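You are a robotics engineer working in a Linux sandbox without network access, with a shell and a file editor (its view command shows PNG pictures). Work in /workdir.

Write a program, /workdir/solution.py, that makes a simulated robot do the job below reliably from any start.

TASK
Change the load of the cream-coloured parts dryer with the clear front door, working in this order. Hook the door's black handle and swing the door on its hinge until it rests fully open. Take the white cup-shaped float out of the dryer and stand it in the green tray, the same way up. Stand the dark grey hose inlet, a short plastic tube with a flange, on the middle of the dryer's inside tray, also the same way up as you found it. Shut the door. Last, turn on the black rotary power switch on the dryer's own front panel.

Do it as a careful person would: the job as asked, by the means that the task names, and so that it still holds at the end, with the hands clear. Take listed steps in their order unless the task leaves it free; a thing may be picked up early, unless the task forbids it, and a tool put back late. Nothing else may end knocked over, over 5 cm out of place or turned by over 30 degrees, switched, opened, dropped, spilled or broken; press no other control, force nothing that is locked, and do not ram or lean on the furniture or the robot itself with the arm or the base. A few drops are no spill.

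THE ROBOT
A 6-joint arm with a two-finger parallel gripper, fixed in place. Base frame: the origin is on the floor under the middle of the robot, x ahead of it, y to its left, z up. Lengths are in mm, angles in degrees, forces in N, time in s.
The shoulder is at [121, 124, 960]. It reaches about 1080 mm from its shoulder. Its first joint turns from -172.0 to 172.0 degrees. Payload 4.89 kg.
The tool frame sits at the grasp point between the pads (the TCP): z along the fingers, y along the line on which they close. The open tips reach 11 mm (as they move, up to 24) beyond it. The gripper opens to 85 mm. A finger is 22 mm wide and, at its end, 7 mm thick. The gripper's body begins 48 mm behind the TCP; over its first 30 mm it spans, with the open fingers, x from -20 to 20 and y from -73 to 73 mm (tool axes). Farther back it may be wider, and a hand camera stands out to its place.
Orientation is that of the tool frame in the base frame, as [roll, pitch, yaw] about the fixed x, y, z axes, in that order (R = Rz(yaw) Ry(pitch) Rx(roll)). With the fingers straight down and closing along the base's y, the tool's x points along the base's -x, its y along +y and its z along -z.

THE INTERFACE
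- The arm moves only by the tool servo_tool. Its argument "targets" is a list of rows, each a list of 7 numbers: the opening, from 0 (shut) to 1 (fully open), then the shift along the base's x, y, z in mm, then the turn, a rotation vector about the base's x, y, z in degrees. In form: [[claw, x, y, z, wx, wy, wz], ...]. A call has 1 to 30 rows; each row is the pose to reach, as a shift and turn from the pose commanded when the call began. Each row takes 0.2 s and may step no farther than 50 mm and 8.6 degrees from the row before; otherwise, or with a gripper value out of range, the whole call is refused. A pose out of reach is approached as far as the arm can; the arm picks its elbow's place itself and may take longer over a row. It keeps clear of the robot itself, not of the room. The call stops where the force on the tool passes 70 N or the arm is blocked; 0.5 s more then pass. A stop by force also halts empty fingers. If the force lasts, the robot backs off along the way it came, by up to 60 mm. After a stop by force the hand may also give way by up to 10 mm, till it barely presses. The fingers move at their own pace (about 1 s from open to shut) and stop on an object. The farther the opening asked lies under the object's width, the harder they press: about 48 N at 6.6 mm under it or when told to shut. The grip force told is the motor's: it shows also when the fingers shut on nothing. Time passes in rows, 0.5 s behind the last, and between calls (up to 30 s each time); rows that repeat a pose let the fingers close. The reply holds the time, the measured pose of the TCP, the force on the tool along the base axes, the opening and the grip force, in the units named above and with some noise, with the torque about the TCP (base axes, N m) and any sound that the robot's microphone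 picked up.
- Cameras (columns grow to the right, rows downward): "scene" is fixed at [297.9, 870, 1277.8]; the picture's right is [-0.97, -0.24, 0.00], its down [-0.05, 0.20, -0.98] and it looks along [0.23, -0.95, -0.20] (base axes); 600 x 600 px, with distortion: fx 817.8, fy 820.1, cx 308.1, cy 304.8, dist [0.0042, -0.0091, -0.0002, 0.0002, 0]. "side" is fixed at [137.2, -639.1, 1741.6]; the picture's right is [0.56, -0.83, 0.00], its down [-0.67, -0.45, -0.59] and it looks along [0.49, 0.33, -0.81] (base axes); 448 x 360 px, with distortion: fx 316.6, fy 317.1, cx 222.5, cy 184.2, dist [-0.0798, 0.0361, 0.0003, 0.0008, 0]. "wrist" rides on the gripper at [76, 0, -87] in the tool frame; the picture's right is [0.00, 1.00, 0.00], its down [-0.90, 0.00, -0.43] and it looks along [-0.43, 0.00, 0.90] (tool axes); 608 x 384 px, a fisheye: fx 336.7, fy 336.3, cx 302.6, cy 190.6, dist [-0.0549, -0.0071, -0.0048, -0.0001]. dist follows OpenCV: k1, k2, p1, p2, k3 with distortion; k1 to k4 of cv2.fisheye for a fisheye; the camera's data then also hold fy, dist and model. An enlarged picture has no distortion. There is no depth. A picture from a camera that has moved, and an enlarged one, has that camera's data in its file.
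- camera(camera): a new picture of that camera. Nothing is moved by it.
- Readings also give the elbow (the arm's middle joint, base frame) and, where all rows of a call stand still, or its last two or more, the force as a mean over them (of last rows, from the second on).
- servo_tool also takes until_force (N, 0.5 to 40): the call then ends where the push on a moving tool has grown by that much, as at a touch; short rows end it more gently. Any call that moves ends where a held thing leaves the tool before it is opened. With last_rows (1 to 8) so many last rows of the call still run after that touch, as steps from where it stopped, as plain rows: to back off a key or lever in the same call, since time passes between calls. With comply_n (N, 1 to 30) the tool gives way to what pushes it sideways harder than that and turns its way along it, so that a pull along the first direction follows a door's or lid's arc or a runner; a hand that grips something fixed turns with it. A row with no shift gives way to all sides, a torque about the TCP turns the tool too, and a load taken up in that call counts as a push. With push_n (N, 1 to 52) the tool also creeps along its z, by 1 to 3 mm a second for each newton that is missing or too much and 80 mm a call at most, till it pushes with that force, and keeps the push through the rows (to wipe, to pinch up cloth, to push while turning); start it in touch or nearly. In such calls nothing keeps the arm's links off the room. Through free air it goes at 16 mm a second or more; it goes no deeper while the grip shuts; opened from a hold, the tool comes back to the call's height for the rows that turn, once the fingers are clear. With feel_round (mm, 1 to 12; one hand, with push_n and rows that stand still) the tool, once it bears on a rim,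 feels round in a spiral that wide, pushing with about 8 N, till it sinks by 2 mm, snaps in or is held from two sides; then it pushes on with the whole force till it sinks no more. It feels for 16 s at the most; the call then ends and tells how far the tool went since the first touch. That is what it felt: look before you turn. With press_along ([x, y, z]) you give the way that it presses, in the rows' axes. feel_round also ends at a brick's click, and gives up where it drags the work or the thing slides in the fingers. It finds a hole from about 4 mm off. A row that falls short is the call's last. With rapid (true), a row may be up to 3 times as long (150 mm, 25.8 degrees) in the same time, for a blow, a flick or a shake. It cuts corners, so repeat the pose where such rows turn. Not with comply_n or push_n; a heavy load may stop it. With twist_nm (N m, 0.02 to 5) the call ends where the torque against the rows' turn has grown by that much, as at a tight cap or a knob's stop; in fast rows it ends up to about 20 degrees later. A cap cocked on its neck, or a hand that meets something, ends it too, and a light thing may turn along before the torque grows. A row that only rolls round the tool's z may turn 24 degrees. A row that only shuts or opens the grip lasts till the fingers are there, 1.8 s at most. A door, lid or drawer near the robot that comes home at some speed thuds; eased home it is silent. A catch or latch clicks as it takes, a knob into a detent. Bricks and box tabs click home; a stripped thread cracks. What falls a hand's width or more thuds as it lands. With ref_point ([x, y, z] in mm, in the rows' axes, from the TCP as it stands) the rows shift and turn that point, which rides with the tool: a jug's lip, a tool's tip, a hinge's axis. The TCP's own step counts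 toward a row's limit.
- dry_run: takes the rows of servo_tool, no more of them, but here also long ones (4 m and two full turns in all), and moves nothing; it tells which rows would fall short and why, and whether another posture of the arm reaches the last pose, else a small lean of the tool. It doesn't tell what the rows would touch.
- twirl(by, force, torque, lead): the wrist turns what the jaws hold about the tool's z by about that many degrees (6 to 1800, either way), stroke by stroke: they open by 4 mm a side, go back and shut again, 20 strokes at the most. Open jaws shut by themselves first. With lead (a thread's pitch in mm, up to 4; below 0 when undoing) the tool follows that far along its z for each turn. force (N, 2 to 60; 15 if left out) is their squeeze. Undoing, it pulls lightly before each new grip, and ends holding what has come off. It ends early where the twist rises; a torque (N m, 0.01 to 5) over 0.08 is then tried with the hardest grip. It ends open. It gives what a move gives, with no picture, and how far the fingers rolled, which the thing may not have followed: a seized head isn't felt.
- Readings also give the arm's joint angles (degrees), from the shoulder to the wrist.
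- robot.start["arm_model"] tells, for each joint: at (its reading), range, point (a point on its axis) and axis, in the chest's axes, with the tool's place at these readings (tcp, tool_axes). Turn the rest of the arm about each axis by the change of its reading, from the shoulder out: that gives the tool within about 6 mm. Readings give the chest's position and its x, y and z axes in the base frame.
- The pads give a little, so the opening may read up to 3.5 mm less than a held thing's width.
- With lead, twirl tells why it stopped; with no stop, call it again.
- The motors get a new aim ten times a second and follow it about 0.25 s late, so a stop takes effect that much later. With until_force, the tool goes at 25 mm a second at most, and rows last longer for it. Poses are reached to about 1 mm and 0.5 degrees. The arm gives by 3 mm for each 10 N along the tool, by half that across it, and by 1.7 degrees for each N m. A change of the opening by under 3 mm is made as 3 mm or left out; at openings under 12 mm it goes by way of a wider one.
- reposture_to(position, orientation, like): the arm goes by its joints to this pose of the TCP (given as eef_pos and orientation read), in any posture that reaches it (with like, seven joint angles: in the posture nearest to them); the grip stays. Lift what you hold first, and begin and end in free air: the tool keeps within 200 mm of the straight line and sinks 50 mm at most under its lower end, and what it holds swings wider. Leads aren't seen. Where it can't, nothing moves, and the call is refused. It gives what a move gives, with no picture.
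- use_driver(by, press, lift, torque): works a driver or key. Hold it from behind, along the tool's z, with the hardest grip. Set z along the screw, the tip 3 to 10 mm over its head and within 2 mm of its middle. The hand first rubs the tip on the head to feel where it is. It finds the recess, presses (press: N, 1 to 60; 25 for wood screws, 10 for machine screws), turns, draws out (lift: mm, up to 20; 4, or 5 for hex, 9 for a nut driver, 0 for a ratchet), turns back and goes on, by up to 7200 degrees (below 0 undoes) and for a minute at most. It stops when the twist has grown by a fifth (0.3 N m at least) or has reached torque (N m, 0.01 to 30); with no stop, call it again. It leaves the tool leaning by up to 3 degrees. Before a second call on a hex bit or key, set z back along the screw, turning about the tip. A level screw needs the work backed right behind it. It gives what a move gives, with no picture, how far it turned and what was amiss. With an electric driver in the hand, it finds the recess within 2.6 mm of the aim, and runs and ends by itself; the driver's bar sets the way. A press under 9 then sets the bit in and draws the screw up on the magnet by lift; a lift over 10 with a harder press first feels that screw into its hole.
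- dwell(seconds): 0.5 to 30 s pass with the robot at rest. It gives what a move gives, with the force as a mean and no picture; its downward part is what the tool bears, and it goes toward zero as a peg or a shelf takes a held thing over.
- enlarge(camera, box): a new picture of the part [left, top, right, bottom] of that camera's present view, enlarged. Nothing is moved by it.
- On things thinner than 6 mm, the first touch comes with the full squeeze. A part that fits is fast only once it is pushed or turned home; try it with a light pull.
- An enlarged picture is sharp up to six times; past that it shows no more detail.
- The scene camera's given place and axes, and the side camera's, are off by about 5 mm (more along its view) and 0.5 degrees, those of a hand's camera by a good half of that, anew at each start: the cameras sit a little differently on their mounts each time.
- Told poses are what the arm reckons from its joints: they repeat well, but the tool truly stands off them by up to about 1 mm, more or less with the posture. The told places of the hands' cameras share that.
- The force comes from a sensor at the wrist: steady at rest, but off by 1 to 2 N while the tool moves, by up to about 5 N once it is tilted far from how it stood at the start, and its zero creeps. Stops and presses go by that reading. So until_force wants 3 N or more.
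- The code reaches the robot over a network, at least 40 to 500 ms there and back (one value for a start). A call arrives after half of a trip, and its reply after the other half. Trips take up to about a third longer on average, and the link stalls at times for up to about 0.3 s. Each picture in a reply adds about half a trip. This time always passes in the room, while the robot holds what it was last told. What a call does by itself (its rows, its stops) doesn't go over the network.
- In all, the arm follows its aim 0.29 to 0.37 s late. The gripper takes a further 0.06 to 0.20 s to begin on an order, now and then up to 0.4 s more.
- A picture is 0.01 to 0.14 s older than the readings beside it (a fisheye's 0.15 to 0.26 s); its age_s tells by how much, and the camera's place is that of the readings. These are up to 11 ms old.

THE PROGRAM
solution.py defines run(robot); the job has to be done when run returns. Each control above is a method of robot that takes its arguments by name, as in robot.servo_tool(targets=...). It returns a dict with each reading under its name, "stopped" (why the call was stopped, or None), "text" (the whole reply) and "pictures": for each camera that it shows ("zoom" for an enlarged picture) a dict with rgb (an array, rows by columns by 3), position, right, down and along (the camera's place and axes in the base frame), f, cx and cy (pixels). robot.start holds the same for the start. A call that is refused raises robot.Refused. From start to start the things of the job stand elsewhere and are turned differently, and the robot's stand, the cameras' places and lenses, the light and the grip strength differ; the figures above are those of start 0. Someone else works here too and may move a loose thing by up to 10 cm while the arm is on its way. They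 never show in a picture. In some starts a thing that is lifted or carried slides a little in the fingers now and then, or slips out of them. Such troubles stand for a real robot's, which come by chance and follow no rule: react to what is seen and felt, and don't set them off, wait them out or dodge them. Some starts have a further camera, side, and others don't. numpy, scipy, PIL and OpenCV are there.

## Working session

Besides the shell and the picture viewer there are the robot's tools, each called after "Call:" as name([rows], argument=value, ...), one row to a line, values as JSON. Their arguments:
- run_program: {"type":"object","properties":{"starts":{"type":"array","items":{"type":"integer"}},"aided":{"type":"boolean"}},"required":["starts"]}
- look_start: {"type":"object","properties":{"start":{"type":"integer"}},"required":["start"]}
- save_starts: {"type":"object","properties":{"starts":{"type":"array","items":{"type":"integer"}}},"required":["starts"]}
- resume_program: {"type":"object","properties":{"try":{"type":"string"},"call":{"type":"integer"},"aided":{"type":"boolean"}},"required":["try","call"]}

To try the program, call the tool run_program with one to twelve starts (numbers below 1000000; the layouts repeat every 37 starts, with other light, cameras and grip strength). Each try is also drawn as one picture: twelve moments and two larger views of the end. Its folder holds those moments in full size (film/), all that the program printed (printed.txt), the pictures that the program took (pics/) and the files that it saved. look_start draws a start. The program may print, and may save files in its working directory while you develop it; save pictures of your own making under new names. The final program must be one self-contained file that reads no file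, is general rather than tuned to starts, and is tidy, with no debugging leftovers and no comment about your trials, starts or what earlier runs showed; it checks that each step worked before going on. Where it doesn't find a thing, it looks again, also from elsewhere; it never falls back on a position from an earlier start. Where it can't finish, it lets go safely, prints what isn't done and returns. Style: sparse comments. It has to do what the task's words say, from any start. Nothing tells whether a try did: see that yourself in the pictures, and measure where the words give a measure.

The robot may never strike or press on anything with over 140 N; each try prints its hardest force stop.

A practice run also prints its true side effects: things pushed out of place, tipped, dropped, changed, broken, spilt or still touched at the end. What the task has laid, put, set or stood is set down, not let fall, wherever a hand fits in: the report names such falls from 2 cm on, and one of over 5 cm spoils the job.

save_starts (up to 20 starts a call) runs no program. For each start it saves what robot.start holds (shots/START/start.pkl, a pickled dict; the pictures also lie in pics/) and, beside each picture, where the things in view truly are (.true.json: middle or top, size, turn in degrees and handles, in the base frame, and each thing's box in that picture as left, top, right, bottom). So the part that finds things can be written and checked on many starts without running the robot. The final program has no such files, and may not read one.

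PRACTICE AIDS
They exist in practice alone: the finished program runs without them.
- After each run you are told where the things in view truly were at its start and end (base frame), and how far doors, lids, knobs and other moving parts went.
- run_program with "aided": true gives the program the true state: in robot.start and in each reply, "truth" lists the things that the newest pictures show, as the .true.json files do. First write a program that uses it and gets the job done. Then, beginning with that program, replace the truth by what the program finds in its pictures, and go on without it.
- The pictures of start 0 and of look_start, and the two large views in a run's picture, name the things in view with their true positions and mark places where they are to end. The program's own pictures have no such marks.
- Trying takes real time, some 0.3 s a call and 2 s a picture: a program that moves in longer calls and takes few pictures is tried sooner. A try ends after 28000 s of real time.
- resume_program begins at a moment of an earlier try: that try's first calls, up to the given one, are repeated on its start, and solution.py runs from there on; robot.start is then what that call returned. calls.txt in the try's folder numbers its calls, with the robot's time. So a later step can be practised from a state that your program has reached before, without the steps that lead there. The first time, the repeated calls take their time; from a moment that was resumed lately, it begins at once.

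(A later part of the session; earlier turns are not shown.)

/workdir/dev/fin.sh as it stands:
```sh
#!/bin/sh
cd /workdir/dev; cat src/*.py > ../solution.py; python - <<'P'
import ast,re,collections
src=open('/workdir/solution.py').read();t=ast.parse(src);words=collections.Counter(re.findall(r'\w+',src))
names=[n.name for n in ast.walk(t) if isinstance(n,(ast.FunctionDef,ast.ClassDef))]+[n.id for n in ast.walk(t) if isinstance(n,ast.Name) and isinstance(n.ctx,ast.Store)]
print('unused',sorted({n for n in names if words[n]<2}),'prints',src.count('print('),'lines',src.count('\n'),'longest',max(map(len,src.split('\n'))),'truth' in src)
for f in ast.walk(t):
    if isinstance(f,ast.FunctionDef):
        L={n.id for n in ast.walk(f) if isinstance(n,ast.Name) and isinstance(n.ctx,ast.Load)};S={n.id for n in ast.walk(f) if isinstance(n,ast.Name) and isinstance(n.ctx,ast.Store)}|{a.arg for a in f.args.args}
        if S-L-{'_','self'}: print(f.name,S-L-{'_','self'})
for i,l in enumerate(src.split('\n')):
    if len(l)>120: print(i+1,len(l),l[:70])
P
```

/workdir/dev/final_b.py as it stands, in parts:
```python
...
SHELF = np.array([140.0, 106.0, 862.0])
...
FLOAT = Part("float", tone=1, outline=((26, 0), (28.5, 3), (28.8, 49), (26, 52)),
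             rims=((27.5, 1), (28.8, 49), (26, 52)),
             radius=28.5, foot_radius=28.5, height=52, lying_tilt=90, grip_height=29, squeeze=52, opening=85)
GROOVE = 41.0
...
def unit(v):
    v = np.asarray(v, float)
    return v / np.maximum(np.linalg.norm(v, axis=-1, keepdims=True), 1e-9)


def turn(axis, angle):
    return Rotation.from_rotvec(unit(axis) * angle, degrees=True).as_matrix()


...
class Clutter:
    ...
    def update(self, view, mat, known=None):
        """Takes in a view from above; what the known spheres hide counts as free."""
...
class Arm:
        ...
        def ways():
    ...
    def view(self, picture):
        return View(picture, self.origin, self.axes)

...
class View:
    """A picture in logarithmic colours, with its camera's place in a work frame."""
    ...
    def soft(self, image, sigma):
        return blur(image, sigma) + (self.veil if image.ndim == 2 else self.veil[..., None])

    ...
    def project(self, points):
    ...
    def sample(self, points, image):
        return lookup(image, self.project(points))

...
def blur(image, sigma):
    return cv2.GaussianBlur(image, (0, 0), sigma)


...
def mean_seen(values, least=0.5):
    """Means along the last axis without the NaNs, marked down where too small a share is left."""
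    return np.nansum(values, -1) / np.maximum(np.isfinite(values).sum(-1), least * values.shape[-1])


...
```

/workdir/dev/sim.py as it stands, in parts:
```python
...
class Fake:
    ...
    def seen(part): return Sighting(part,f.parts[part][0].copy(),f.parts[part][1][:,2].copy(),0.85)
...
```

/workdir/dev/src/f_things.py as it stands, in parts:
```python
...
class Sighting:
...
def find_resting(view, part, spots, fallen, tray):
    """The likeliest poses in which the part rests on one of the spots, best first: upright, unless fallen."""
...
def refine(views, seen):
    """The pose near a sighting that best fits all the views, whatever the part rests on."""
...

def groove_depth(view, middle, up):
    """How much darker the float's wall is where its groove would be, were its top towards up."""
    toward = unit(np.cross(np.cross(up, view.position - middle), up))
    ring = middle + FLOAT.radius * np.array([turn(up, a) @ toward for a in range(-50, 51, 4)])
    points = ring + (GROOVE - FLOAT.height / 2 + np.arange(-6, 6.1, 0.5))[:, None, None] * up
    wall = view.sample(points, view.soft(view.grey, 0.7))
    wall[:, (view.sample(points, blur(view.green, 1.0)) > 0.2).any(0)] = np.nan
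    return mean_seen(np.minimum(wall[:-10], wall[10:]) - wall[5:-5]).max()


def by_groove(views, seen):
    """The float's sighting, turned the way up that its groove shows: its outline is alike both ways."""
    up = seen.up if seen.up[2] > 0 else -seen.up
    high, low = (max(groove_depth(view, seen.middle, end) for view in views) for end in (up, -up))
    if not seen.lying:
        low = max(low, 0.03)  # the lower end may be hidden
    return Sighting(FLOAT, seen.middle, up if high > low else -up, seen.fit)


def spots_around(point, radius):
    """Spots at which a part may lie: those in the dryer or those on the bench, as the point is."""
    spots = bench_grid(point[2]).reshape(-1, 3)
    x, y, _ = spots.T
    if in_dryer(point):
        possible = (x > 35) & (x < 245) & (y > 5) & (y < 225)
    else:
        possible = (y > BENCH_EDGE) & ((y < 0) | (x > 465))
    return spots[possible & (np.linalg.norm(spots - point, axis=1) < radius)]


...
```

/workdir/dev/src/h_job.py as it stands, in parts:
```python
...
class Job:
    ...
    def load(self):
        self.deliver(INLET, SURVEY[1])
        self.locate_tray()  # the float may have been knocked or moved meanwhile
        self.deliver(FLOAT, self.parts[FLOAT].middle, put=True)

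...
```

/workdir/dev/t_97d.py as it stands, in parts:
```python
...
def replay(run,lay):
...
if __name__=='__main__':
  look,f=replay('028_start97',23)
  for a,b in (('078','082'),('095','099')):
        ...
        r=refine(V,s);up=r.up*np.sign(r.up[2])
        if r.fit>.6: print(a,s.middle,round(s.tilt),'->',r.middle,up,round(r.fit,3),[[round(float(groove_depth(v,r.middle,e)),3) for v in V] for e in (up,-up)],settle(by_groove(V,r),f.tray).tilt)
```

```bash
cd /workdir/dev; [ -d src_v4 ] || cp -r src src_v4; python - <<'E'
f='src/f_things.py';s=open('src_v4/f_things.py').read()
a='''    up = seen.up if seen.up[2] > 0 else -seen.up
    high, low = (max(groove_depth(view, seen.middle, end) for view in views) for end in (up, -up))
    if not seen.lying:
        low = max(low, 0.03)  # the lower end may be hidden
'''
b='''    def depth(end, *shifts):
        return max(groove_depth(view, seen.middle + shift * end, end) for view in views for shift in shifts)

    up = seen.up if seen.up[2] > 0 else -seen.up
    if seen.lying:
        high, low = depth(up, 0), depth(-up, 0)
    else:  # its lean is less sure, and its lower end may be hidden
        high, low = depth(up, -6, 0, 6), 0.03
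'''
assert a in s;open(f,'w').write(s.replace(a,b))
E
OMP_NUM_THREADS=1 python t_97d.py | uniq | cut -c1-170; grep -H "study float" ../runs/*/printed.txt | cut -c9-170; cat > t_gr.py <<'E'
from t_97d import *
import re
# every recorded side view of a float, with its fitted pose disturbed
rng=np.random.default_rng(0);old={};exec(re.search(r'def by_groove.*?\n\n\n',open('src_v4/f_things.py').read(),re.S).group(0),M.__dict__,old)
def test(name,V,s,truth):
    n=[0,0]
    for _ in range(200):
        t=Sighting(FLOAT,s.middle+rng.normal(size=3)*1.5,unit(s.up+rng.normal(size=3)*.08))
        for k,g in enumerate((old['by_groove'],by_groove)): n[k]+=g(V,t).up@truth>0
    print(name,s.middle,round(s.tilt),'right of 200, old/new',n)
for run,lay,a,b,c in (('028_start97',23,'078','082',None),('028_start97',23,'095','099',None),('028_start91',17,'076','081',None),('028_start91',17,'099','104',None),('028_start91',17,'043','048',SHELF),('027_start88',14,'043','048',SHELF),('028_start92',18,'044','049',SHELF)):
    look,f=replay(run,lay);V=[look(a),look(b)];c=V[0].position*[1,1,0]+[0,60,826] if c is None else c
    r=max((refine(V,s) for s in find_resting(V[0],FLOAT,spots_around(c,160),True,f.tray)[:10]),key=lambda s:s.fit)
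    s=by_groove(V,r);test(run+a,V,s,s.up if s.lying else Z)
E
OMP_NUM_THREADS=1 python t_gr.py | grep -v ^next
```

```text
next /024_wrist.png seat [-0.31  2.   -2.14 -0.33  0.24 -0.14] origin error [-0.73 -1.43  0.  ]
078 [312.  -75.4 826. ] 180 -> [312.81 -70.91 823.14] [-0.04 -0.23  0.97] 0.918 [[-0.027, -0.011], [-0.008, -0.006]] 0.0
078 [312.4 -74.8 826. ] 0 -> [312.68 -73.24 824.78] [-0.01 -0.12  0.99] 0.864 [[-0.006, 0.06], [-0.003, -0.009]] 8.537736462515939e-07
095 [312.  -75.4 826. ] 180 -> [311.39 -74.27 826.38] [ 0.01 -0.09  1.  ] 0.942 [[-0.005, 0.102], [-0.007, -0.009]] 0.0
095 [312.8 -74.8 826. ] 0 -> [312.63 -72.35 825.16] [ 0.   -0.16  0.99] 0.868 [[-0.005, 0.008], [-0.001, -0.008]] 0.0
022_start11/printed.txt:>> study float [ 524.  -105.2  832.8] tilt 8 yaw -112 fit 0.91  TRUE [ 522.8 -107.6  834. ] tilt 0 (3.3s)
022_start13/printed.txt:>> study float [ 375.2 -121.   831.1] tilt 167 yaw 62 fit 0.93  TRUE [ 373.2 -124.   834. ] tilt 0 (3.8s)
022_start13/printed.txt:>> study float [646.2 -62.8 828.8] tilt 90 yaw -179 fit 0.79  TRUE [648.  -62.7 829. ] tilt 90 (3.3s)
022_start2/printed.txt:>> study float [ 258.9 -156.4  836.8] tilt 81 yaw 140 fit 0.77  TRUE [ 259.8 -159.5  837. ] tilt 90 (4.0s)
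022_start20/printed.txt:>> study float [ 250.4 -251.   836.8] tilt 90 yaw 138 fit 0.65  TRUE [ 250.9 -252.   837. ] tilt 90 (4.5s)
022_start20/printed.txt:>> study float [389.8 -87.8 828.8] tilt 90 yaw -121 fit 0.88  TRUE [390.8 -86.3 829. ] tilt 90 (3.5s)
028_start97078 [312.81 -70.91 823.14] 13 right of 200, old/new [np.int64(14), np.int64(32)]
028_start97095 [311.39 -74.27 826.38] 5 right of 200, old/new [np.int64(63), np.int64(81)]
028_start91076 [ 537.6  -136.23  833.99] 90 right of 200, old/new [np.int64(175), np.int64(175)]
028_start91099 [ 538.17 -135.44  832.78] 89 right of 200, old/new [np.int64(167), np.int64(167)]
028_start91043 [117.19 129.14 885.18] 6 right of 200, old/new [np.int64(65), np.int64(94)]
027_start88043 [154.78 125.28 886.07] 5 right of 200, old/new [np.int64(78), np.int64(116)]
028_start92044 [159.89 139.61 885.11] 13 right of 200, old/new [np.int64(21), np.int64(58)]
```

```bash
cd /workdir/dev; python - <<'E'
import re
f='src/f_things.py';s=open('src_v4/f_things.py').read()
a=s[s.index('def groove_depth'):s.index('def spots_around')]
b='''def groove_depth(view, middle, up, shifts):
    """How much darker the float's wall is near where its groove would be, were its top towards up."""
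    grey, green, depths = view.soft(view.grey, 0.7), blur(view.green, 1.0), []
    toward = unit(np.cross(np.cross(up, view.position - middle), up))
    ring = FLOAT.radius * np.array([turn(up, a) @ toward for a in range(-50, 51, 4)])
    band = ring + (GROOVE - FLOAT.height / 2 + np.arange(-6, 6.1, 0.5))[:, None, None] * up
    for shift, lean in itertools.product(shifts, range(-12, 13, 3)):
        points = middle + band @ turn(toward, lean) + shift * up
        wall = view.sample(points, grey)
        wall[:, (view.sample(points, green) > 0.2).any(0)] = np.nan
        depths.append(mean_seen(np.minimum(wall[:-10], wall[10:]) - wall[5:-5]).max())
    return max(depths)


def by_groove(views, seen):
    """The float's sighting, turned the way up that its groove shows: its outline is alike both ways."""
    up = seen.up if seen.up[2] > 0 else -seen.up
    if seen.lying:
        high, low = (max(groove_depth(view, seen.middle, end, [0]) for view in views) for end in (up, -up))
    else:  # its lean is less sure, and its lower end may be hidden
        high, low = max(groove_depth(view, seen.middle, end, (-6, 0, 6)) for view in views for end in (up, Z)), 0.03
    return Sighting(FLOAT, seen.middle, up if high > low else -up, seen.fit)


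'''
open(f,'w').write(s.replace(a,b))
E
cat > t_gr.py <<'E'
from t_97d import *
import re
rng=np.random.default_rng(0);old=dict(M.__dict__);t=open('src_v4/f_things.py').read();exec(t[t.index('def groove_depth'):t.index('def spots_around')],old)
def test(name,V,s,truth):
    n=[0,0]
    for _ in range(60):
        t=Sighting(FLOAT,s.middle+rng.normal(size=3)*1.5,unit(s.up+rng.normal(size=3)*.08))
        for k,g in enumerate((old['by_groove'],by_groove)): n[k]+=int(g(V,t).up@truth>0)
    print(name,round(s.tilt),'right of 60, old/new',n,'depth',[round(float(max(groove_depth(v,s.middle,e,(-6,0,6)) for e in (s.up,Z))),3) for v in V],flush=True)
def erased(v,m):
    """stand-in for an upturned float: thin dark lines are removed round the groove only"""
    v=copy.copy(v);mask=np.zeros(v.grey.shape,'u1');t=unit((v.position-m)*[1,1,0])
    for h in np.arange(-4,4.1,.5): cv2.polylines(mask,[v.project(m+(15+h)*Z+28.5*np.array([turn(Z,a)@t for a in range(-90,91,5)])).round().astype('i4')],False,1,1)
    v.grey=np.where(mask>0,cv2.morphologyEx(v.grey,cv2.MORPH_CLOSE,np.ones((7,7),'u1')),v.grey);return v
if not os.path.exists('gr.pkl'):
    D=[]
    for run,lay,a,b,c in (('028_start97',23,'078','082',None),('028_start97',23,'095','099',None),('028_start91',17,'076','081',None),('028_start91',17,'099','104',None),('028_start91',17,'043','048',SHELF),('027_start88',14,'043','048',SHELF),('028_start92',18,'044','049',SHELF)):
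        look,f=replay(run,lay);V=[look(a),look(b)];c=V[0].position*[1,1,0]+[0,60,826] if c is None else c
        F=find_resting(V[0],FLOAT,spots_around(c,160),True,f.tray)[:10];r=max((refine(V,s) for s in F),key=lambda s:s.fit)
        D.append((run+a,[v.__dict__ for v in V],r.middle,r.up,F[0].middle))
    pickle.dump(D,open('gr.pkl','wb'))
for name,W,m,u,m0 in pickle.load(open('gr.pkl','rb')):
    V=[View.__new__(View) for _ in W];[v.__dict__.update(w) for v,w in zip(V,W)]
    s=by_groove(V,Sighting(FLOAT,m,u));test(name,V,s,old['by_groove'](V,s).up if s.lying else Z)
    if not s.lying: test('   groove erased',[erased(v,m0) for v in V],s,-Z)
E
OMP_NUM_THREADS=1 python t_gr.py | grep -v ^next
```

```text
028_start97078 13 right of 60, old/new [2, 60] depth [-0.007, 0.103]
   groove erased 13 right of 60, old/new [60, 60] depth [-0.007, -0.002]
028_start97095 5 right of 60, old/new [19, 60] depth [-0.005, 0.13]
   groove erased 5 right of 60, old/new [60, 60] depth [-0.005, -0.002]
028_start91076 90 right of 60, old/new [54, 60] depth [0.221, 0.155]
028_start91099 89 right of 60, old/new [50, 56] depth [0.287, 0.127]
028_start91043 6 right of 60, old/new [19, 60] depth [0.146, 0.077]
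   groove erased 6 right of 60, old/new [58, 7] depth [0.001, 0.04]
027_start88043 5 right of 60, old/new [22, 60] depth [0.101, 0.093]
   groove erased 5 right of 60, old/new [41, 0] depth [-0.001, 0.096]
028_start92044 13 right of 60, old/new [7, 60] depth [0.15, -0.0]
   groove erased 13 right of 60, old/new [60, 60] depth [-0.003, 0.012]
```

```bash
cd /workdir/dev; ./fin.sh; cp ../solution.py final_c.py; python -c "import sys; sys.path.insert(0,'/workdir'); import solution"; diff final_b.py final_c.py | grep -c '^[<>]'
```

```text
unused [] prints 2 lines 1597 longest 120 False
25
```

Call:
run_program(starts=[98,99,100,101,102,103,104,105,106,107,108,109])

```text
start 98: the program ran to its end; ended at 284 s after 129 calls; force stops 0; side effects: none; picture: runs/031_start98/film.png
truly, at the start (base frame, mm): parts dryer door middle [820.0, 345.0, 968.0], turned to 0.0 degrees (shut 0.0, open 110.0); unwelded float middle [896.0, 329.0, 888.0], turned 86.0 degrees; washing bench good tray top [677.0, -59.0, 808.0], turned -21.0 degrees; hose inlet middle [559.0, -236.0, 821.0], turned -65.0 degrees; parts dryer tray top [920.0, 350.0, 862.0], turned -90.0 degrees; parts dryer power switch middle [816.0, 164.0, 936.0], turned to 0.0 degrees (shut 0.0, open 90.0); parts dryer start button middle [821.0, 89.0, 936.0], slid to -0.0 (shut 0.0, open 4.0); washing bench good tray middle [677.0, -59.0, 825.0], turned -21.0 degrees; wet washed fan shell middle [590.0, 145.0, 809.0], turned -88.0 degrees; wet washed fan shell middle [590.0, 249.0, 809.0], turned -88.0 degrees
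truly, at the end (base frame, mm): parts dryer door middle [820.0, 345.0, 968.0], turned to 0.0 degrees (shut 0.0, open 110.0); unwelded float middle [676.0, -58.0, 834.0], turned -24.0 degrees; washing bench good tray top [677.0, -59.0, 808.0], turned -21.0 degrees; hose inlet middle [920.0, 351.0, 883.0], turned -16.0 degrees; parts dryer tray top [920.0, 350.0, 862.0], turned -90.0 degrees; parts dryer power switch middle [816.0, 164.0, 936.0], turned to 90.0 degrees (shut 0.0, open 90.0); wet washed fan shell middle [590.0, 145.0, 809.0], turned -88.0 degrees; parts dryer start button middle [821.0, 89.0, 936.0], slid to -0.0 (shut 0.0, open 4.0); wet washed fan shell middle [590.0, 249.0, 809.0], turned -88.0 degrees; washing bench good tray middle [677.0, -59.0, 825.0], turned -21.0 degrees
truly, parts that move: parts dryer door turns from 0 (shut) to 110 (open) degrees: 0 at the start, 0 to 110 on the way, 0 at the end; parts dryer power switch turns from 0 (shut) to 90 (open) degrees: 0 at the start, 0 to 90 on the way, 90 at the end; parts dryer start button slides from 0 (shut) to 4 (open) mm: -0 at the start, -0 to -0 on the way, -0 at the end; ultrasonic bath start button slides from 0 (shut) to 4 (open) mm: -0 at the start, -0 to -0 on the way, -0 at the end; ultrasonic bath power switch turns from 0 (shut) to 90 (open) degrees: -0 at the start, -0 to -0 on the way, -0 at the end; washing bench left drawer slides from 0 (shut) to 360 (open) mm: 0 at the start, 0 to 0 on the way, 0 at the end; parts dryer fan turns from 0 (shut) to 360 (open) degrees: 0 at the start, 0 to 0 on the way, 0 at the end; washing bench right drawer slides from 0 (shut) to 360 (open) mm: 0 at the start, 0 to 0 on the way, 0 at the end

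start 99: the program ran to its end; ended at 430 s after 188 calls; force stops 0; side effects: none; picture: runs/031_start99/film.png
truly, at the start (base frame, mm): parts dryer door middle [753.0, -335.0, 968.0], turned to 0.0 degrees (shut 0.0, open 110.0); unwelded float middle [822.0, -368.0, 888.0], turned 111.0 degrees; washing bench good tray top [301.0, -558.0, 808.0], turned -44.0 degrees; hose inlet middle [105.0, -576.0, 821.0], turned 163.0 degrees; parts dryer tray top [827.0, -403.0, 862.0], turned -135.0 degrees; parts dryer power switch middle [622.0, -461.0, 936.0], turned to 0.0 degrees (shut 0.0, open 90.0)
truly, at the end (base frame, mm): parts dryer door middle [753.0, -335.0, 968.0], turned to -0.0 degrees (shut 0.0, open 110.0); unwelded float middle [304.0, -556.0, 834.0], turned 27.0 degrees; washing bench good tray top [301.0, -557.0, 808.0], turned -44.0 degrees; hose inlet middle [828.0, -401.0, 883.0], turned 104.0 degrees; parts dryer tray top [827.0, -403.0, 862.0], turned -135.0 degrees; parts dryer power switch middle [622.0, -461.0, 936.0], turned to 90.0 degrees (shut 0.0, open 90.0); wet washed fan shell middle [496.0, -268.0, 809.0], turned -133.0 degrees; parts dryer start button middle [572.0, -517.0, 936.0], slid to -0.0 (shut 0.0, open 4.0); wet washed fan shell middle [422.0, -342.0, 809.0], turned -133.0 degrees; washing bench good tray middle [301.0, -557.0, 825.0], turned -44.0 degrees
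truly, parts that move: parts dryer door turns from 0 (shut) to 110 (open) degrees: 0 at the start, 0 to 110 on the way, -0 at the end; parts dryer power switch turns from 0 (shut) to 90 (open) degrees: 0 at the start, 0 to 90 on the way, 90 at the end; parts dryer start button slides from 0 (shut) to 4 (open) mm: -0 at the start, -0 to -0 on the way, -0 at the end; ultrasonic bath start button slides from 0 (shut) to 4 (open) mm: -0 at the start, -0 to -0 on the way, -0 at the end; ultrasonic bath power switch turns from 0 (shut) to 90 (open) degrees: -0 at the start, -0 to -0 on the way, -0 at the end; washing bench left drawer slides from 0 (shut) to 360 (open) mm: 0 at the start, 0 to 0 on the way, 0 at the end; parts dryer fan turns from 0 (shut) to 360 (open) degrees: 0 at the start, 0 to 0 on the way, 0 at the end; washing bench right drawer slides from 0 (shut) to 360 (open) mm: 0 at the start, 0 to 0 on the way, 0 at the end

start 100: the program ran to its end; ended at 264 s after 124 calls; force stops 0; side effects: none; picture: runs/031_start100/film.png
truly, at the start (base frame, mm): parts dryer door middle [789.0, -300.0, 968.0], turned to 0.0 degrees (shut 0.0, open 110.0); unwelded float middle [869.0, -340.0, 888.0], turned -83.0 degrees; washing bench good tray top [484.0, -397.0, 808.0], turned 151.0 degrees; hose inlet middle [145.0, -551.0, 821.0], turned 72.0 degrees; parts dryer tray top [863.0, -368.0, 862.0], turned -135.0 degrees; parts dryer power switch middle [658.0, -425.0, 936.0], turned to 0.0 degrees (shut 0.0, open 90.0); wet washed fan shell middle [575.0, -238.0, 809.0], turned -133.0 degrees; wet washed fan shell middle [649.0, -164.0, 809.0], turned -133.0 degrees; parts dryer start button middle [608.0, -482.0, 936.0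], slid to -0.0 (shut 0.0, open 4.0); washing bench good tray middle [484.0, -397.0, 825.0], turned 151.0 degrees
truly, at the end (base frame, mm): parts dryer door middle [789.0, -300.0, 968.0], turned to -0.0 degrees (shut 0.0, open 110.0); unwelded float middle [483.0, -397.0, 834.0], turned -156.0 degrees; washing bench good tray top [484.0, -397.0, 808.0], turned 151.0 degrees; hose inlet middle [866.0, -371.0, 883.0], turned 131.0 degrees; parts dryer tray top [863.0, -368.0, 862.0], turned -135.0 degrees; parts dryer power switch middle [658.0, -425.0, 936.0], turned to 89.9 degrees (shut 0.0, open 90.0); parts dryer start button middle [608.0, -482.0, 936.0], slid to -0.0 (shut 0.0, open 4.0); wet washed fan shell middle [575.0, -238.0, 809.0], turned -133.0 degrees; washing bench good tray middle [484.0, -397.0, 825.0], turned 151.0 degrees; wet washed fan shell middle [649.0, -164.0, 809.0], turned -133.0 degrees
truly, parts that move: parts dryer door turns from 0 (shut) to 110 (open) degrees: 0 at the start, 0 to 110 on the way, -0 at the end; parts dryer power switch turns from 0 (shut) to 90 (open) degrees: 0 at the start, 0 to 89.9 on the way, 89.9 at the end; parts dryer start button slides from 0 (shut) to 4 (open) mm: -0 at the start, -0 to -0 on the way, -0 at the end; ultrasonic bath start button slides from 0 (shut) to 4 (open) mm: -0 at the start, -0 to -0 on the way, -0 at the end; ultrasonic bath power switch turns from 0 (shut) to 90 (open) degrees: -0 at the start, -0 to -0 on the way, -0 at the end; washing bench left drawer slides from 0 (shut) to 360 (open) mm: 0 at the start, 0 to 0 on the way, 0 at the end; parts dryer fan turns from 0 (shut) to 360 (open) degrees: 0 at the start, 0 to 0 on the way, 0 at the end; washing bench right drawer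 slides from 0 (shut) to 360 (open) mm: 0 at the start, 0 to 0 on the way, 0 at the end

start 101: the program ran to its end; ended at 277 s after 121 calls; force stops 0; side effects: none; picture: runs/031_start101/film.png
truly, at the start (base frame, mm): parts dryer door middle [753.0, -406.0, 968.0], turned to 0.0 degrees (shut 0.0, open 110.0); unwelded float middle [868.0, -474.0, 888.0], turned -129.0 degrees; washing bench good tray top [389.0, -553.0, 808.0], turned -19.0 degrees; hose inlet middle [178.0, -608.0, 821.0], turned 177.0 degrees; parts dryer tray top [827.0, -474.0, 862.0], turned -135.0 degrees; parts dryer power switch middle [622.0, -531.0, 936.0], turned to 0.0 degrees (shut 0.0, open 90.0); parts dryer start button middle [572.0, -588.0, 936.0], slid to -0.0 (shut 0.0, open 4.0); washing bench good tray middle [389.0, -553.0, 825.0], turned -19.0 degrees; wet washed fan shell middle [475.0, -359.0, 809.0], turned -133.0 degrees; wet washed fan shell middle [549.0, -285.0, 809.0], turned -133.0 degrees
truly, at the end (base frame, mm): parts dryer door middle [753.0, -406.0, 968.0], turned to 0.0 degrees (shut 0.0, open 110.0); unwelded float middle [388.0, -555.0, 834.0], turned 176.0 degrees; washing bench good tray top [389.0, -553.0, 808.0], turned -19.0 degrees; hose inlet middle [827.0, -475.0, 883.0], turned -134.0 degrees; parts dryer tray top [827.0, -474.0, 862.0], turned -135.0 degrees; parts dryer power switch middle [622.0, -531.0, 936.0], turned to 90.0 degrees (shut 0.0, open 90.0); wet washed fan shell middle [475.0, -359.0, 809.0], turned -133.0 degrees; parts dryer start button middle [572.0, -588.0, 936.0], slid to -0.0 (shut 0.0, open 4.0); wet washed fan shell middle [549.0, -285.0, 809.0], turned -133.0 degrees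; washing bench good tray middle [389.0, -553.0, 825.0], turned -19.0 degrees
truly, parts that move: parts dryer door turns from 0 (shut) to 110 (open) degrees: 0 at the start, 0 to 110 on the way, 0 at the end; parts dryer power switch turns from 0 (shut) to 90 (open) degrees: 0 at the start, 0 to 90 on the way, 90 at the end; parts dryer start button slides from 0 (shut) to 4 (open) mm: -0 at the start, -0 to -0 on the way, -0 at the end; parts dryer fan turns from 0 (shut) to 360 (open) degrees: 0 at the start, 0 to 0 on the way, 0 at the end; ultrasonic bath start button slides from 0 (shut) to 4 (open) mm: -0 at the start, -0 to -0 on the way, -0 at the end; ultrasonic bath power switch turns from 0 (shut) to 90 (open) degrees: -0 at the start, -0 to -0 on the way, -0 at the end; washing bench left drawer slides from 0 (shut) to 360 (open) mm: 0 at the start, 0 to 0 on the way, 0 at the end; washing bench right drawer slides from 0 (shut) to 360 (open) mm: 0 at the start, 0 to 0 on the way, 0 at the end

start 102: the program ran to its end; ended at 331 s after 154 calls; force stops 0; side effects: none; picture: runs/031_start102/film.png
truly, at the start (base frame, mm): parts dryer door middle [720.0, 345.0, 968.0], turned to 0.0 degrees (shut 0.0, open 110.0); unwelded float middle [841.0, 352.0, 888.0], turned 31.0 degrees; washing bench good tray top [559.0, -161.0, 808.0], turned -174.0 degrees; hose inlet middle [510.0, -319.0, 821.0], turned 180.0 degrees; parts dryer tray top [820.0, 350.0, 862.0], turned -90.0 degrees; parts dryer power switch middle [716.0, 164.0, 936.0], turned to 0.0 degrees (shut 0.0, open 90.0); parts dryer start button middle [721.0, 88.0, 936.0], slid to -0.0 (shut 0.0, open 4.0); wet washed fan shell middle [490.0, 69.0,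 809.0], turned -88.0 degrees; washing bench good tray middle [559.0, -161.0, 825.0], turned -174.0 degrees; wet washed fan shell middle [490.0, 174.0, 809.0], turned -88.0 degrees
truly, at the end (base frame, mm): parts dryer door middle [720.0, 345.0, 968.0], turned to 0.0 degrees (shut 0.0, open 110.0); unwelded float middle [560.0, -160.0, 834.0], turned -53.0 degrees; washing bench good tray top [559.0, -161.0, 808.0], turned -174.0 degrees; hose inlet middle [823.0, 350.0, 883.0], turned -99.0 degrees; parts dryer tray top [820.0, 350.0, 862.0], turned -90.0 degrees; parts dryer power switch middle [716.0, 164.0, 936.0], turned to 90.0 degrees (shut 0.0, open 90.0); wet washed fan shell middle [490.0, 174.0, 809.0], turned -88.0 degrees; parts dryer start button middle [721.0, 88.0, 936.0], slid to -0.0 (shut 0.0, open 4.0); wet washed fan shell middle [490.0, 69.0, 809.0], turned -88.0 degrees; washing bench good tray middle [559.0, -161.0, 825.0], turned -174.0 degrees
truly, parts that move: parts dryer door turns from 0 (shut) to 110 (open) degrees: 0 at the start, 0 to 110 on the way, 0 at the end; parts dryer power switch turns from 0 (shut) to 90 (open) degrees: 0 at the start, 0 to 90 on the way, 90 at the end; parts dryer start button slides from 0 (shut) to 4 (open) mm: -0 at the start, -0 to -0 on the way, -0 at the end; ultrasonic bath start button slides from 0 (shut) to 4 (open) mm: -0 at the start, -0 to -0 on the way, -0 at the end; ultrasonic bath power switch turns from 0 (shut) to 90 (open) degrees: -0 at the start, -0 to -0 on the way, -0 at the end; washing bench left drawer slides from 0 (shut) to 360 (open) mm: 0 at the start, 0 to 0 on the way, 0 at the end; parts dryer fan turns from 0 (shut) to 360 (open) degrees: 0 at the start, 0 to 0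 on the way, 0 at the end; washing bench right drawer slides from 0 (shut) to 360 (open) mm: 0 at the start, 0 to 0 on the way, 0 at the end

start 103: the program ran to its end; ended at 279 s after 121 calls; force stops 0; side effects: none; picture: runs/031_start103/film.png
truly, at the start (base frame, mm): parts dryer door middle [770.0, 295.0, 968.0], turned to 0.0 degrees (shut 0.0, open 110.0); unwelded float middle [846.0, 313.0, 888.0], turned -79.0 degrees; washing bench good tray top [599.0, 61.0, 808.0], turned -14.0 degrees; hose inlet middle [485.0, -110.0, 821.0], turned 15.0 degrees; parts dryer tray top [870.0, 300.0, 862.0], turned -90.0 degrees; parts dryer power switch middle [766.0, 114.0, 936.0], turned to 0.0 degrees (shut 0.0, open 90.0); dirty mould backing plate middle [580.0, -213.0, 813.0], turned -90.0 degrees; parts dryer start button middle [771.0, 38.0, 936.0], slid to -0.0 (shut 0.0, open 4.0); washing bench good tray middle [599.0, 61.0, 825.0], turned -14.0 degrees
truly, at the end (base frame, mm): parts dryer door middle [770.0, 295.0, 968.0], turned to -0.0 degrees (shut 0.0, open 110.0); unwelded float middle [599.0, 61.0, 834.0], turned -34.0 degrees; washing bench good tray top [599.0, 61.0, 808.0], turned -14.0 degrees; hose inlet middle [870.0, 300.0, 883.0], turned -5.0 degrees; parts dryer tray top [870.0, 300.0, 862.0], turned -90.0 degrees; parts dryer power switch middle [766.0, 114.0, 936.0], turned to 89.8 degrees (shut 0.0, open 90.0); washing bench good tray middle [599.0, 61.0, 825.0], turned -14.0 degrees; parts dryer start button middle [771.0, 38.0, 936.0], slid to -0.0 (shut 0.0, open 4.0); wet washed fan shell middle [540.0, 296.0, 809.0], turned -88.0 degrees; wet washed fan shell middle [540.0, 400.0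, 809.0], turned -88.0 degrees; dirty mould backing plate middle [580.0, -213.0, 813.0], turned -90.0 degrees
truly, parts that move: parts dryer door turns from 0 (shut) to 110 (open) degrees: 0 at the start, 0 to 110 on the way, -0 at the end; parts dryer power switch turns from 0 (shut) to 90 (open) degrees: 0 at the start, 0 to 89.8 on the way, 89.8 at the end; parts dryer start button slides from 0 (shut) to 4 (open) mm: -0 at the start, -0 to -0 on the way, -0 at the end; parts dryer fan turns from 0 (shut) to 360 (open) degrees: 0 at the start, 0 to 0 on the way, 0 at the end; ultrasonic bath start button slides from 0 (shut) to 4 (open) mm: -0 at the start, -0 to -0 on the way, -0 at the end; ultrasonic bath power switch turns from 0 (shut) to 90 (open) degrees: -0 at the start, -0 to -0 on the way, -0 at the end; washing bench left drawer slides from 0 (shut) to 360 (open) mm: 0 at the start, 0 to 0 on the way, 0 at the end; washing bench right drawer slides from 0 (shut) to 360 (open) mm: 0 at the start, 0 to 0 on the way, 0 at the end

start 104: the program ran to its end; ended at 304 s after 134 calls; force stops 0; side effects: none; picture: runs/031_start104/film.png
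truly, at the start (base frame, mm): parts dryer door middle [718.0, -300.0, 968.0], turned to 0.0 degrees (shut 0.0, open 110.0); unwelded float middle [791.0, -398.0, 888.0], turned -167.0 degrees; washing bench good tray top [500.0, -344.0, 808.0], turned -41.0 degrees; hose inlet middle [302.0, -310.0, 821.0], turned 45.0 degrees; parts dryer tray top [792.0, -368.0, 862.0], turned -135.0 degrees; parts dryer power switch middle [587.0, -425.0, 936.0], turned to 0.0 degrees (shut 0.0, open 90.0); parts dryer start button middle [537.0, -482.0, 936.0], slid to -0.0 (shut 0.0, open 4.0); washing bench good tray middle [500.0, -344.0, 825.0], turned -41.0 degrees; wet washed fan shell middle [596.0, -97.0, 809.0], turned -133.0 degrees
truly, at the end (base frame, mm): parts dryer door middle [718.0, -300.0, 968.0], turned to -0.0 degrees (shut 0.0, open 110.0); unwelded float middle [500.0, -345.0, 834.0], turned 122.0 degrees; washing bench good tray top [500.0, -344.0, 808.0], turned -41.0 degrees; hose inlet middle [792.0, -370.0, 883.0], turned 100.0 degrees; parts dryer tray top [792.0, -368.0, 862.0], turned -135.0 degrees; parts dryer power switch middle [587.0, -425.0, 936.0], turned to 90.0 degrees (shut 0.0, open 90.0); washing bench good tray middle [500.0, -344.0, 825.0], turned -41.0 degrees; parts dryer start button middle [537.0, -482.0, 936.0], slid to -0.0 (shut 0.0, open 4.0); wet washed fan shell middle [596.0, -97.0, 809.0], turned -133.0 degrees; dirty mould backing plate middle [265.0, -484.0, 813.0], turned -135.0 degrees; wet washed fan shell middle [670.0, -23.0, 809.0], turned -133.0 degrees
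truly, parts that move: parts dryer door turns from 0 (shut) to 110 (open) degrees: 0 at the start, 0 to 110 on the way, -0 at the end; parts dryer power switch turns from 0 (shut) to 90 (open) degrees: 0 at the start, 0 to 90 on the way, 90 at the end; parts dryer start button slides from 0 (shut) to 4 (open) mm: -0 at the start, -0 to -0 on the way, -0 at the end; ultrasonic bath start button slides from 0 (shut) to 4 (open) mm: -0 at the start, -0 to -0 on the way, -0 at the end; ultrasonic bath power switch turns from 0 (shut) to 90 (open) degrees: -0 at the start, -0 to -0 on the way, -0 at the end; washing bench left drawer slides from 0 (shut) to 360 (open) mm: 0 at the start, 0 to 0 on the way, 0 at the end; parts dryer fan turns from 0 (shut) to 360 (open) degrees: 0 at the start, 0 to 0 on the way, 0 at the end; washing bench right drawer slides from 0 (shut) to 360 (open) mm: 0 at the start, 0 to 0 on the way, 0 at the end

start 105: the program ran to its end; ended at 245 s after 120 calls; force stops 0; side effects: none; picture: runs/031_start105/film.png
truly, at the start (base frame, mm): parts dryer door middle [689.0, 329.0, 968.0], turned to 0.0 degrees (shut 0.0, open 110.0); unwelded float middle [738.0, 390.0, 888.0], turned -18.0 degrees; washing bench good tray top [777.0, -30.0, 808.0], turned -166.0 degrees; hose inlet middle [869.0, -223.0, 821.0], turned -58.0 degrees; parts dryer tray top [757.0, 403.0, 862.0], turned -45.0 degrees; parts dryer power switch middle [814.0, 198.0, 936.0], turned to 0.0 degrees (shut 0.0, open 90.0); wet washed fan shell middle [670.0, 158.0, 809.0], turned -43.0 degrees; washing bench good tray middle [777.0, -30.0, 825.0], turned -166.0 degrees; wet washed fan shell middle [595.0, 232.0, 809.0], turned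 -43.0 degrees; parts dryer start button middle [871.0, 148.0, 936.0], slid to -0.0 (shut 0.0, open 4.0)
truly, at the end (base frame, mm): parts dryer door middle [689.0, 329.0, 968.0], turned to -0.0 degrees (shut 0.0, open 110.0); unwelded float middle [778.0, -31.0, 834.0], turned 42.0 degrees; washing bench good tray top [777.0, -30.0, 808.0], turned -166.0 degrees; hose inlet middle [758.0, 403.0, 883.0], turned -10.0 degrees; parts dryer tray top [757.0, 403.0, 862.0], turned -45.0 degrees; parts dryer power switch middle [814.0, 198.0, 936.0], turned to 90.0 degrees (shut 0.0, open 90.0); parts dryer start button middle [871.0, 148.0, 936.0], slid to -0.0 (shut 0.0, open 4.0); wet washed fan shell middle [670.0, 158.0, 809.0], turned -43.0 degrees; washing bench good tray middle [777.0, -30.0, 825.0], turned -166.0 degrees; wet washed fan shell middle [595.0, 232.0, 809.0], turned -43.0 degrees
truly, parts that move: parts dryer door turns from 0 (shut) to 110 (open) degrees: 0 at the start, 0 to 110 on the way, -0 at the end; parts dryer power switch turns from 0 (shut) to 90 (open) degrees: 0 at the start, 0 to 90 on the way, 90 at the end; parts dryer start button slides from 0 (shut) to 4 (open) mm: -0 at the start, -0 to -0 on the way, -0 at the end; parts dryer fan turns from 0 (shut) to 360 (open) degrees: 0 at the start, 0 to 0 on the way, 0 at the end; ultrasonic bath start button slides from 0 (shut) to 4 (open) mm: -0 at the start, -0 to -0 on the way, -0 at the end; ultrasonic bath power switch turns from 0 (shut) to 90 (open) degrees: -0 at the start, -0 to -0 on the way, -0 at the end; washing bench left drawer slides from 0 (shut) to 360 (open) mm: 0 at the start, 0 to 0 on the way, 0 at the end; washing bench right drawer slides from 0 (shut) to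 360 (open) mm: 0 at the start, 0 to 0 on the way, 0 at the end

start 106: the program ran to its end; ended at 245 s after 121 calls; force stops 0; side effects: none; picture: runs/031_start106/film.png
truly, at the start (base frame, mm): parts dryer door middle [720.0, -55.0, 968.0], turned to 0.0 degrees (shut 0.0, open 110.0); unwelded float middle [844.0, -58.0, 888.0], turned -109.0 degrees; washing bench good tray top [482.0, -578.0, 808.0], turned 77.0 degrees; hose inlet middle [438.0, -775.0, 821.0], turned 177.0 degrees; parts dryer tray top [820.0, -50.0, 862.0], turned -90.0 degrees; parts dryer power switch middle [716.0, -236.0, 936.0], turned to 0.0 degrees (shut 0.0, open 90.0); ultrasonic bath start button middle [721.0, 209.0, 864.0], slid to -0.0 (shut 0.0, open 4.0); parts dryer start button middle [721.0, -311.0, 936.0], slid to -0.0 (shut 0.0, open 4.0); ultrasonic bath power switch middle [716.0, 284.0, 864.0], turned to -0.0 degrees (shut 0.0, open 90.0); wet washed fan shell middle [490.0, -253.0, 809.0], turned -88.0 degrees
truly, at the end (base frame, mm): parts dryer door middle [720.0, -55.0, 968.0], turned to 0.0 degrees (shut 0.0, open 110.0); unwelded float middle [480.0, -578.0, 834.0], turned -119.0 degrees; washing bench good tray top [482.0, -578.0, 808.0], turned 77.0 degrees; hose inlet middle [819.0, -51.0, 883.0], turned -153.0 degrees; parts dryer tray top [820.0, -50.0, 862.0], turned -90.0 degrees; parts dryer power switch middle [716.0, -236.0, 936.0], turned to 90.0 degrees (shut 0.0, open 90.0); wet washed fan shell middle [490.0, -253.0, 809.0], turned -88.0 degrees; parts dryer start button middle [721.0, -311.0, 936.0], slid to -0.0 (shut 0.0, open 4.0); wet washed fan shell middle [490.0, -358.0, 809.0], turned -88.0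 degrees; washing bench good tray middle [482.0, -578.0, 825.0], turned 77.0 degrees
truly, parts that move: parts dryer door turns from 0 (shut) to 110 (open) degrees: 0 at the start, 0 to 110 on the way, 0 at the end; parts dryer power switch turns from 0 (shut) to 90 (open) degrees: 0 at the start, 0 to 90 on the way, 90 at the end; ultrasonic bath start button slides from 0 (shut) to 4 (open) mm: -0 at the start, -0 to -0 on the way, -0 at the end; parts dryer start button slides from 0 (shut) to 4 (open) mm: -0 at the start, -0 to -0 on the way, -0 at the end; ultrasonic bath power switch turns from 0 (shut) to 90 (open) degrees: -0 at the start, -0 to -0 on the way, -0 at the end; washing bench left drawer slides from 0 (shut) to 360 (open) mm: 0 at the start, 0 to 0 on the way, 0 at the end; parts dryer fan turns from 0 (shut) to 360 (open) degrees: 0 at the start, 0 to 0 on the way, 0 at the end; washing bench right drawer slides from 0 (shut) to 360 (open) mm: 0 at the start, 0 to 0 on the way, 0 at the end

start 107: the program ran to its end; ended at 273 s after 123 calls; force stops 0; side effects: none; picture: runs/031_start107/film.png
truly, at the start (base frame, mm): parts dryer door middle [753.0, -406.0, 968.0], turned to 0.0 degrees (shut 0.0, open 110.0); unwelded float middle [827.0, -474.0, 888.0], turned 135.0 degrees; washing bench good tray top [380.0, -479.0, 808.0], turned 29.0 degrees; hose inlet middle [95.0, -732.0, 821.0], turned -135.0 degrees; parts dryer tray top [827.0, -474.0, 862.0], turned -135.0 degrees; parts dryer power switch middle [622.0, -531.0, 936.0], turned to 0.0 degrees (shut 0.0, open 90.0); washing bench good tray middle [380.0, -479.0, 825.0], turned 29.0 degrees; parts dryer start button middle [572.0, -588.0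, 936.0], slid to -0.0 (shut 0.0, open 4.0); wet washed fan shell middle [590.0, -395.0, 809.0], turned -133.0 degrees
truly, at the end (base frame, mm): parts dryer door middle [753.0, -406.0, 968.0], turned to -0.0 degrees (shut 0.0, open 110.0); unwelded float middle [379.0, -479.0, 834.0], turned 110.0 degrees; washing bench good tray top [380.0, -479.0, 808.0], turned 29.0 degrees; hose inlet middle [827.0, -476.0, 883.0], turned -33.0 degrees; parts dryer tray top [827.0, -474.0, 862.0], turned -135.0 degrees; parts dryer power switch middle [622.0, -531.0, 936.0], turned to 89.7 degrees (shut 0.0, open 90.0); parts dryer start button middle [572.0, -588.0, 936.0], slid to -0.0 (shut 0.0, open 4.0); wet washed fan shell middle [590.0, -395.0, 809.0], turned -133.0 degrees; washing bench good tray middle [380.0, -479.0, 825.0], turned 29.0 degrees; wet washed fan shell middle [664.0, -320.0, 809.0], turned -133.0 degrees
truly, parts that move: parts dryer door turns from 0 (shut) to 110 (open) degrees: 0 at the start, 0 to 110 on the way, -0 at the end; parts dryer power switch turns from 0 (shut) to 90 (open) degrees: 0 at the start, 0 to 89.7 on the way, 89.7 at the end; parts dryer start button slides from 0 (shut) to 4 (open) mm: -0 at the start, -0 to -0 on the way, -0 at the end; ultrasonic bath start button slides from 0 (shut) to 4 (open) mm: -0 at the start, -0 to -0 on the way, -0 at the end; ultrasonic bath power switch turns from 0 (shut) to 90 (open) degrees: -0 at the start, -0 to -0 on the way, -0 at the end; washing bench left drawer slides from 0 (shut) to 360 (open) mm: 0 at the start, 0 to 0 on the way, 0 at the end; parts dryer fan turns from 0 (shut) to 360 (open) degrees: 0 at the start, 0 to 0 on the way, 0 at the end; washing bench right drawer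 slides from 0 (shut) to 360 (open) mm: 0 at the start, 0 to 0 on the way, 0 at the end

start 108: the program ran to its end; ended at 368 s after 143 calls; force stops 0; side effects: none; picture: runs/031_start108/film.png
truly, at the start (base frame, mm): parts dryer door middle [683.0, -335.0, 968.0], turned to 0.0 degrees (shut 0.0, open 110.0); unwelded float middle [730.0, -390.0, 888.0], turned -140.0 degrees; washing bench good tray top [422.0, -292.0, 808.0], turned -135.0 degrees; hose inlet middle [328.0, -423.0, 821.0], turned -117.0 degrees; parts dryer tray top [757.0, -403.0, 862.0], turned -135.0 degrees; parts dryer power switch middle [551.0, -461.0, 936.0], turned to 0.0 degrees (shut 0.0, open 90.0); wet washed fan shell middle [640.0, -53.0, 809.0], turned -133.0 degrees
truly, at the end (base frame, mm): parts dryer door middle [683.0, -335.0, 968.0], turned to 0.0 degrees (shut 0.0, open 110.0); unwelded float middle [422.0, -294.0, 834.0], turned -150.0 degrees; washing bench good tray top [422.0, -292.0, 808.0], turned -135.0 degrees; hose inlet middle [758.0, -403.0, 883.0], turned -162.0 degrees; parts dryer tray top [757.0, -403.0, 862.0], turned -135.0 degrees; parts dryer power switch middle [551.0, -461.0, 936.0], turned to 89.7 degrees (shut 0.0, open 90.0); washing bench good tray middle [422.0, -292.0, 825.0], turned -135.0 degrees; parts dryer start button middle [502.0, -517.0, 936.0], slid to -0.0 (shut 0.0, open 4.0); wet washed fan shell middle [566.0, -127.0, 809.0], turned -133.0 degrees; dirty mould backing plate middle [235.0, -515.0, 813.0], turned -135.0 degrees; wet washed fan shell middle [640.0, -53.0, 809.0], turned -133.0 degrees
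truly, parts that move: parts dryer door turns from 0 (shut) to 110 (open) degrees: 0 at the start, 0 to 110 on the way, 0 at the end; parts dryer power switch turns from 0 (shut) to 90 (open) degrees: 0 at the start, 0 to 89.7 on the way, 89.7 at the end; parts dryer start button slides from 0 (shut) to 4 (open) mm: -0 at the start, -0 to -0 on the way, -0 at the end; ultrasonic bath start button slides from 0 (shut) to 4 (open) mm: -0 at the start, -0 to -0 on the way, -0 at the end; ultrasonic bath power switch turns from 0 (shut) to 90 (open) degrees: -0 at the start, -0 to -0 on the way, -0 at the end; washing bench left drawer slides from 0 (shut) to 360 (open) mm: 0 at the start, 0 to 0 on the way, 0 at the end; parts dryer fan turns from 0 (shut) to 360 (open) degrees: 0 at the start, 0 to 0 on the way, 0 at the end; washing bench right drawer slides from 0 (shut) to 360 (open) mm: 0 at the start, 0 to 0 on the way, 0 at the end

start 109: the program ran to its end; ended at 284 s after 129 calls; force stops 0; side effects: none; picture: runs/031_start109/film.png
truly, at the start (base frame, mm): parts dryer door middle [683.0, -335.0, 968.0], turned to 0.0 degrees (shut 0.0, open 110.0); unwelded float middle [765.0, -430.0, 888.0], turned -50.0 degrees; washing bench good tray top [244.0, -496.0, 808.0], turned -59.0 degrees; hose inlet middle [57.0, -569.0, 821.0], turned -128.0 degrees; parts dryer power switch middle [551.0, -461.0, 936.0], turned to 0.0 degrees (shut 0.0, open 90.0); washing bench good tray middle [244.0, -496.0, 825.0], turned -59.0 degrees; parts dryer start button middle [502.0, -517.0, 936.0], slid to -0.0 (shut 0.0, open 4.0); wet washed fan shell middle [361.0, -332.0, 809.0], turned -133.0 degrees; sponge middle [269.0, -764.0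, 816.0]; wet washed fan shell middle [436.0, -257.0, 809.0], turned -133.0 degrees
truly, at the end (base frame, mm): parts dryer door middle [683.0, -335.0, 968.0], turned to -0.0 degrees (shut 0.0, open 110.0); unwelded float middle [245.0, -496.0, 834.0], turned 28.0 degrees; washing bench good tray top [244.0, -496.0, 808.0], turned -59.0 degrees; hose inlet middle [758.0, -406.0, 883.0], turned 28.0 degrees; parts dryer tray top [757.0, -403.0, 862.0], turned -135.0 degrees; parts dryer power switch middle [551.0, -461.0, 936.0], turned to 89.7 degrees (shut 0.0, open 90.0); wet washed fan shell middle [361.0, -332.0, 809.0], turned -133.0 degrees; parts dryer start button middle [502.0, -517.0, 936.0], slid to -0.0 (shut 0.0, open 4.0); wet washed fan shell middle [436.0, -257.0, 809.0], turned -133.0 degrees; washing bench good tray middle [244.0, -496.0, 825.0], turned -59.0 degrees
truly, parts that move: parts dryer door turns from 0 (shut) to 110 (open) degrees: 0 at the start, 0 to 110 on the way, -0 at the end; parts dryer power switch turns from 0 (shut) to 90 (open) degrees: 0 at the start, 0 to 89.7 on the way, 89.7 at the end; parts dryer start button slides from 0 (shut) to 4 (open) mm: -0 at the start, -0 to -0 on the way, -0 at the end; parts dryer fan turns from 0 (shut) to 360 (open) degrees: 0 at the start, 0 to 0 on the way, 0 at the end; ultrasonic bath start button slides from 0 (shut) to 4 (open) mm: -0 at the start, -0 to -0 on the way, -0 at the end; ultrasonic bath power switch turns from 0 (shut) to 90 (open) degrees: -0 at the start, -0 to -0 on the way, -0 at the end; washing bench left drawer slides from 0 (shut) to 360 (open) mm: 0 at the start, 0 to 0 on the way, 0 at the end; washing bench right drawer slides from 0 (shut) to 360 (open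) mm: 0 at the start, 0 to 0 on the way, 0 at the end
```

```bash
cd /workdir; cmp solution.py runs/031_start109/solution.py && echo "solution.py = tested file"; cd runs; cat 031_*/printed.txt | wc -c; for d in 031_*; do echo -n "${d#031_start}:$(ls $d/pics/*wrist.png | wc -l) "; done; python - <<'E'
import glob,cv2,numpy as np
R=[]
for s in range(98,110):
    F=sorted(glob.glob(f'/workdir/runs/031_start{s}/pics/*wrist.png'))
    if len(F)<=24: continue
    I=[cv2.putText(cv2.resize(cv2.imread(f),(180,114)),f'{s}:'+f.split('/')[-1][:3],(4,14),0,0.45,(0,255,255),1) for f in F[7:-5]]
    I+=[0*I[0]]*(-len(I)%9)
    R+=[np.hstack(I[k:k+9]) for k in range(0,len(I),9)]
cv2.imwrite('/workdir/dev/chk5.jpg',np.vstack(R))
E
```

```text
solution.py = tested file
0
100:24 101:24 102:31 103:24 104:27 105:24 106:24 107:24 108:29 109:26 98:25 99:39 
```

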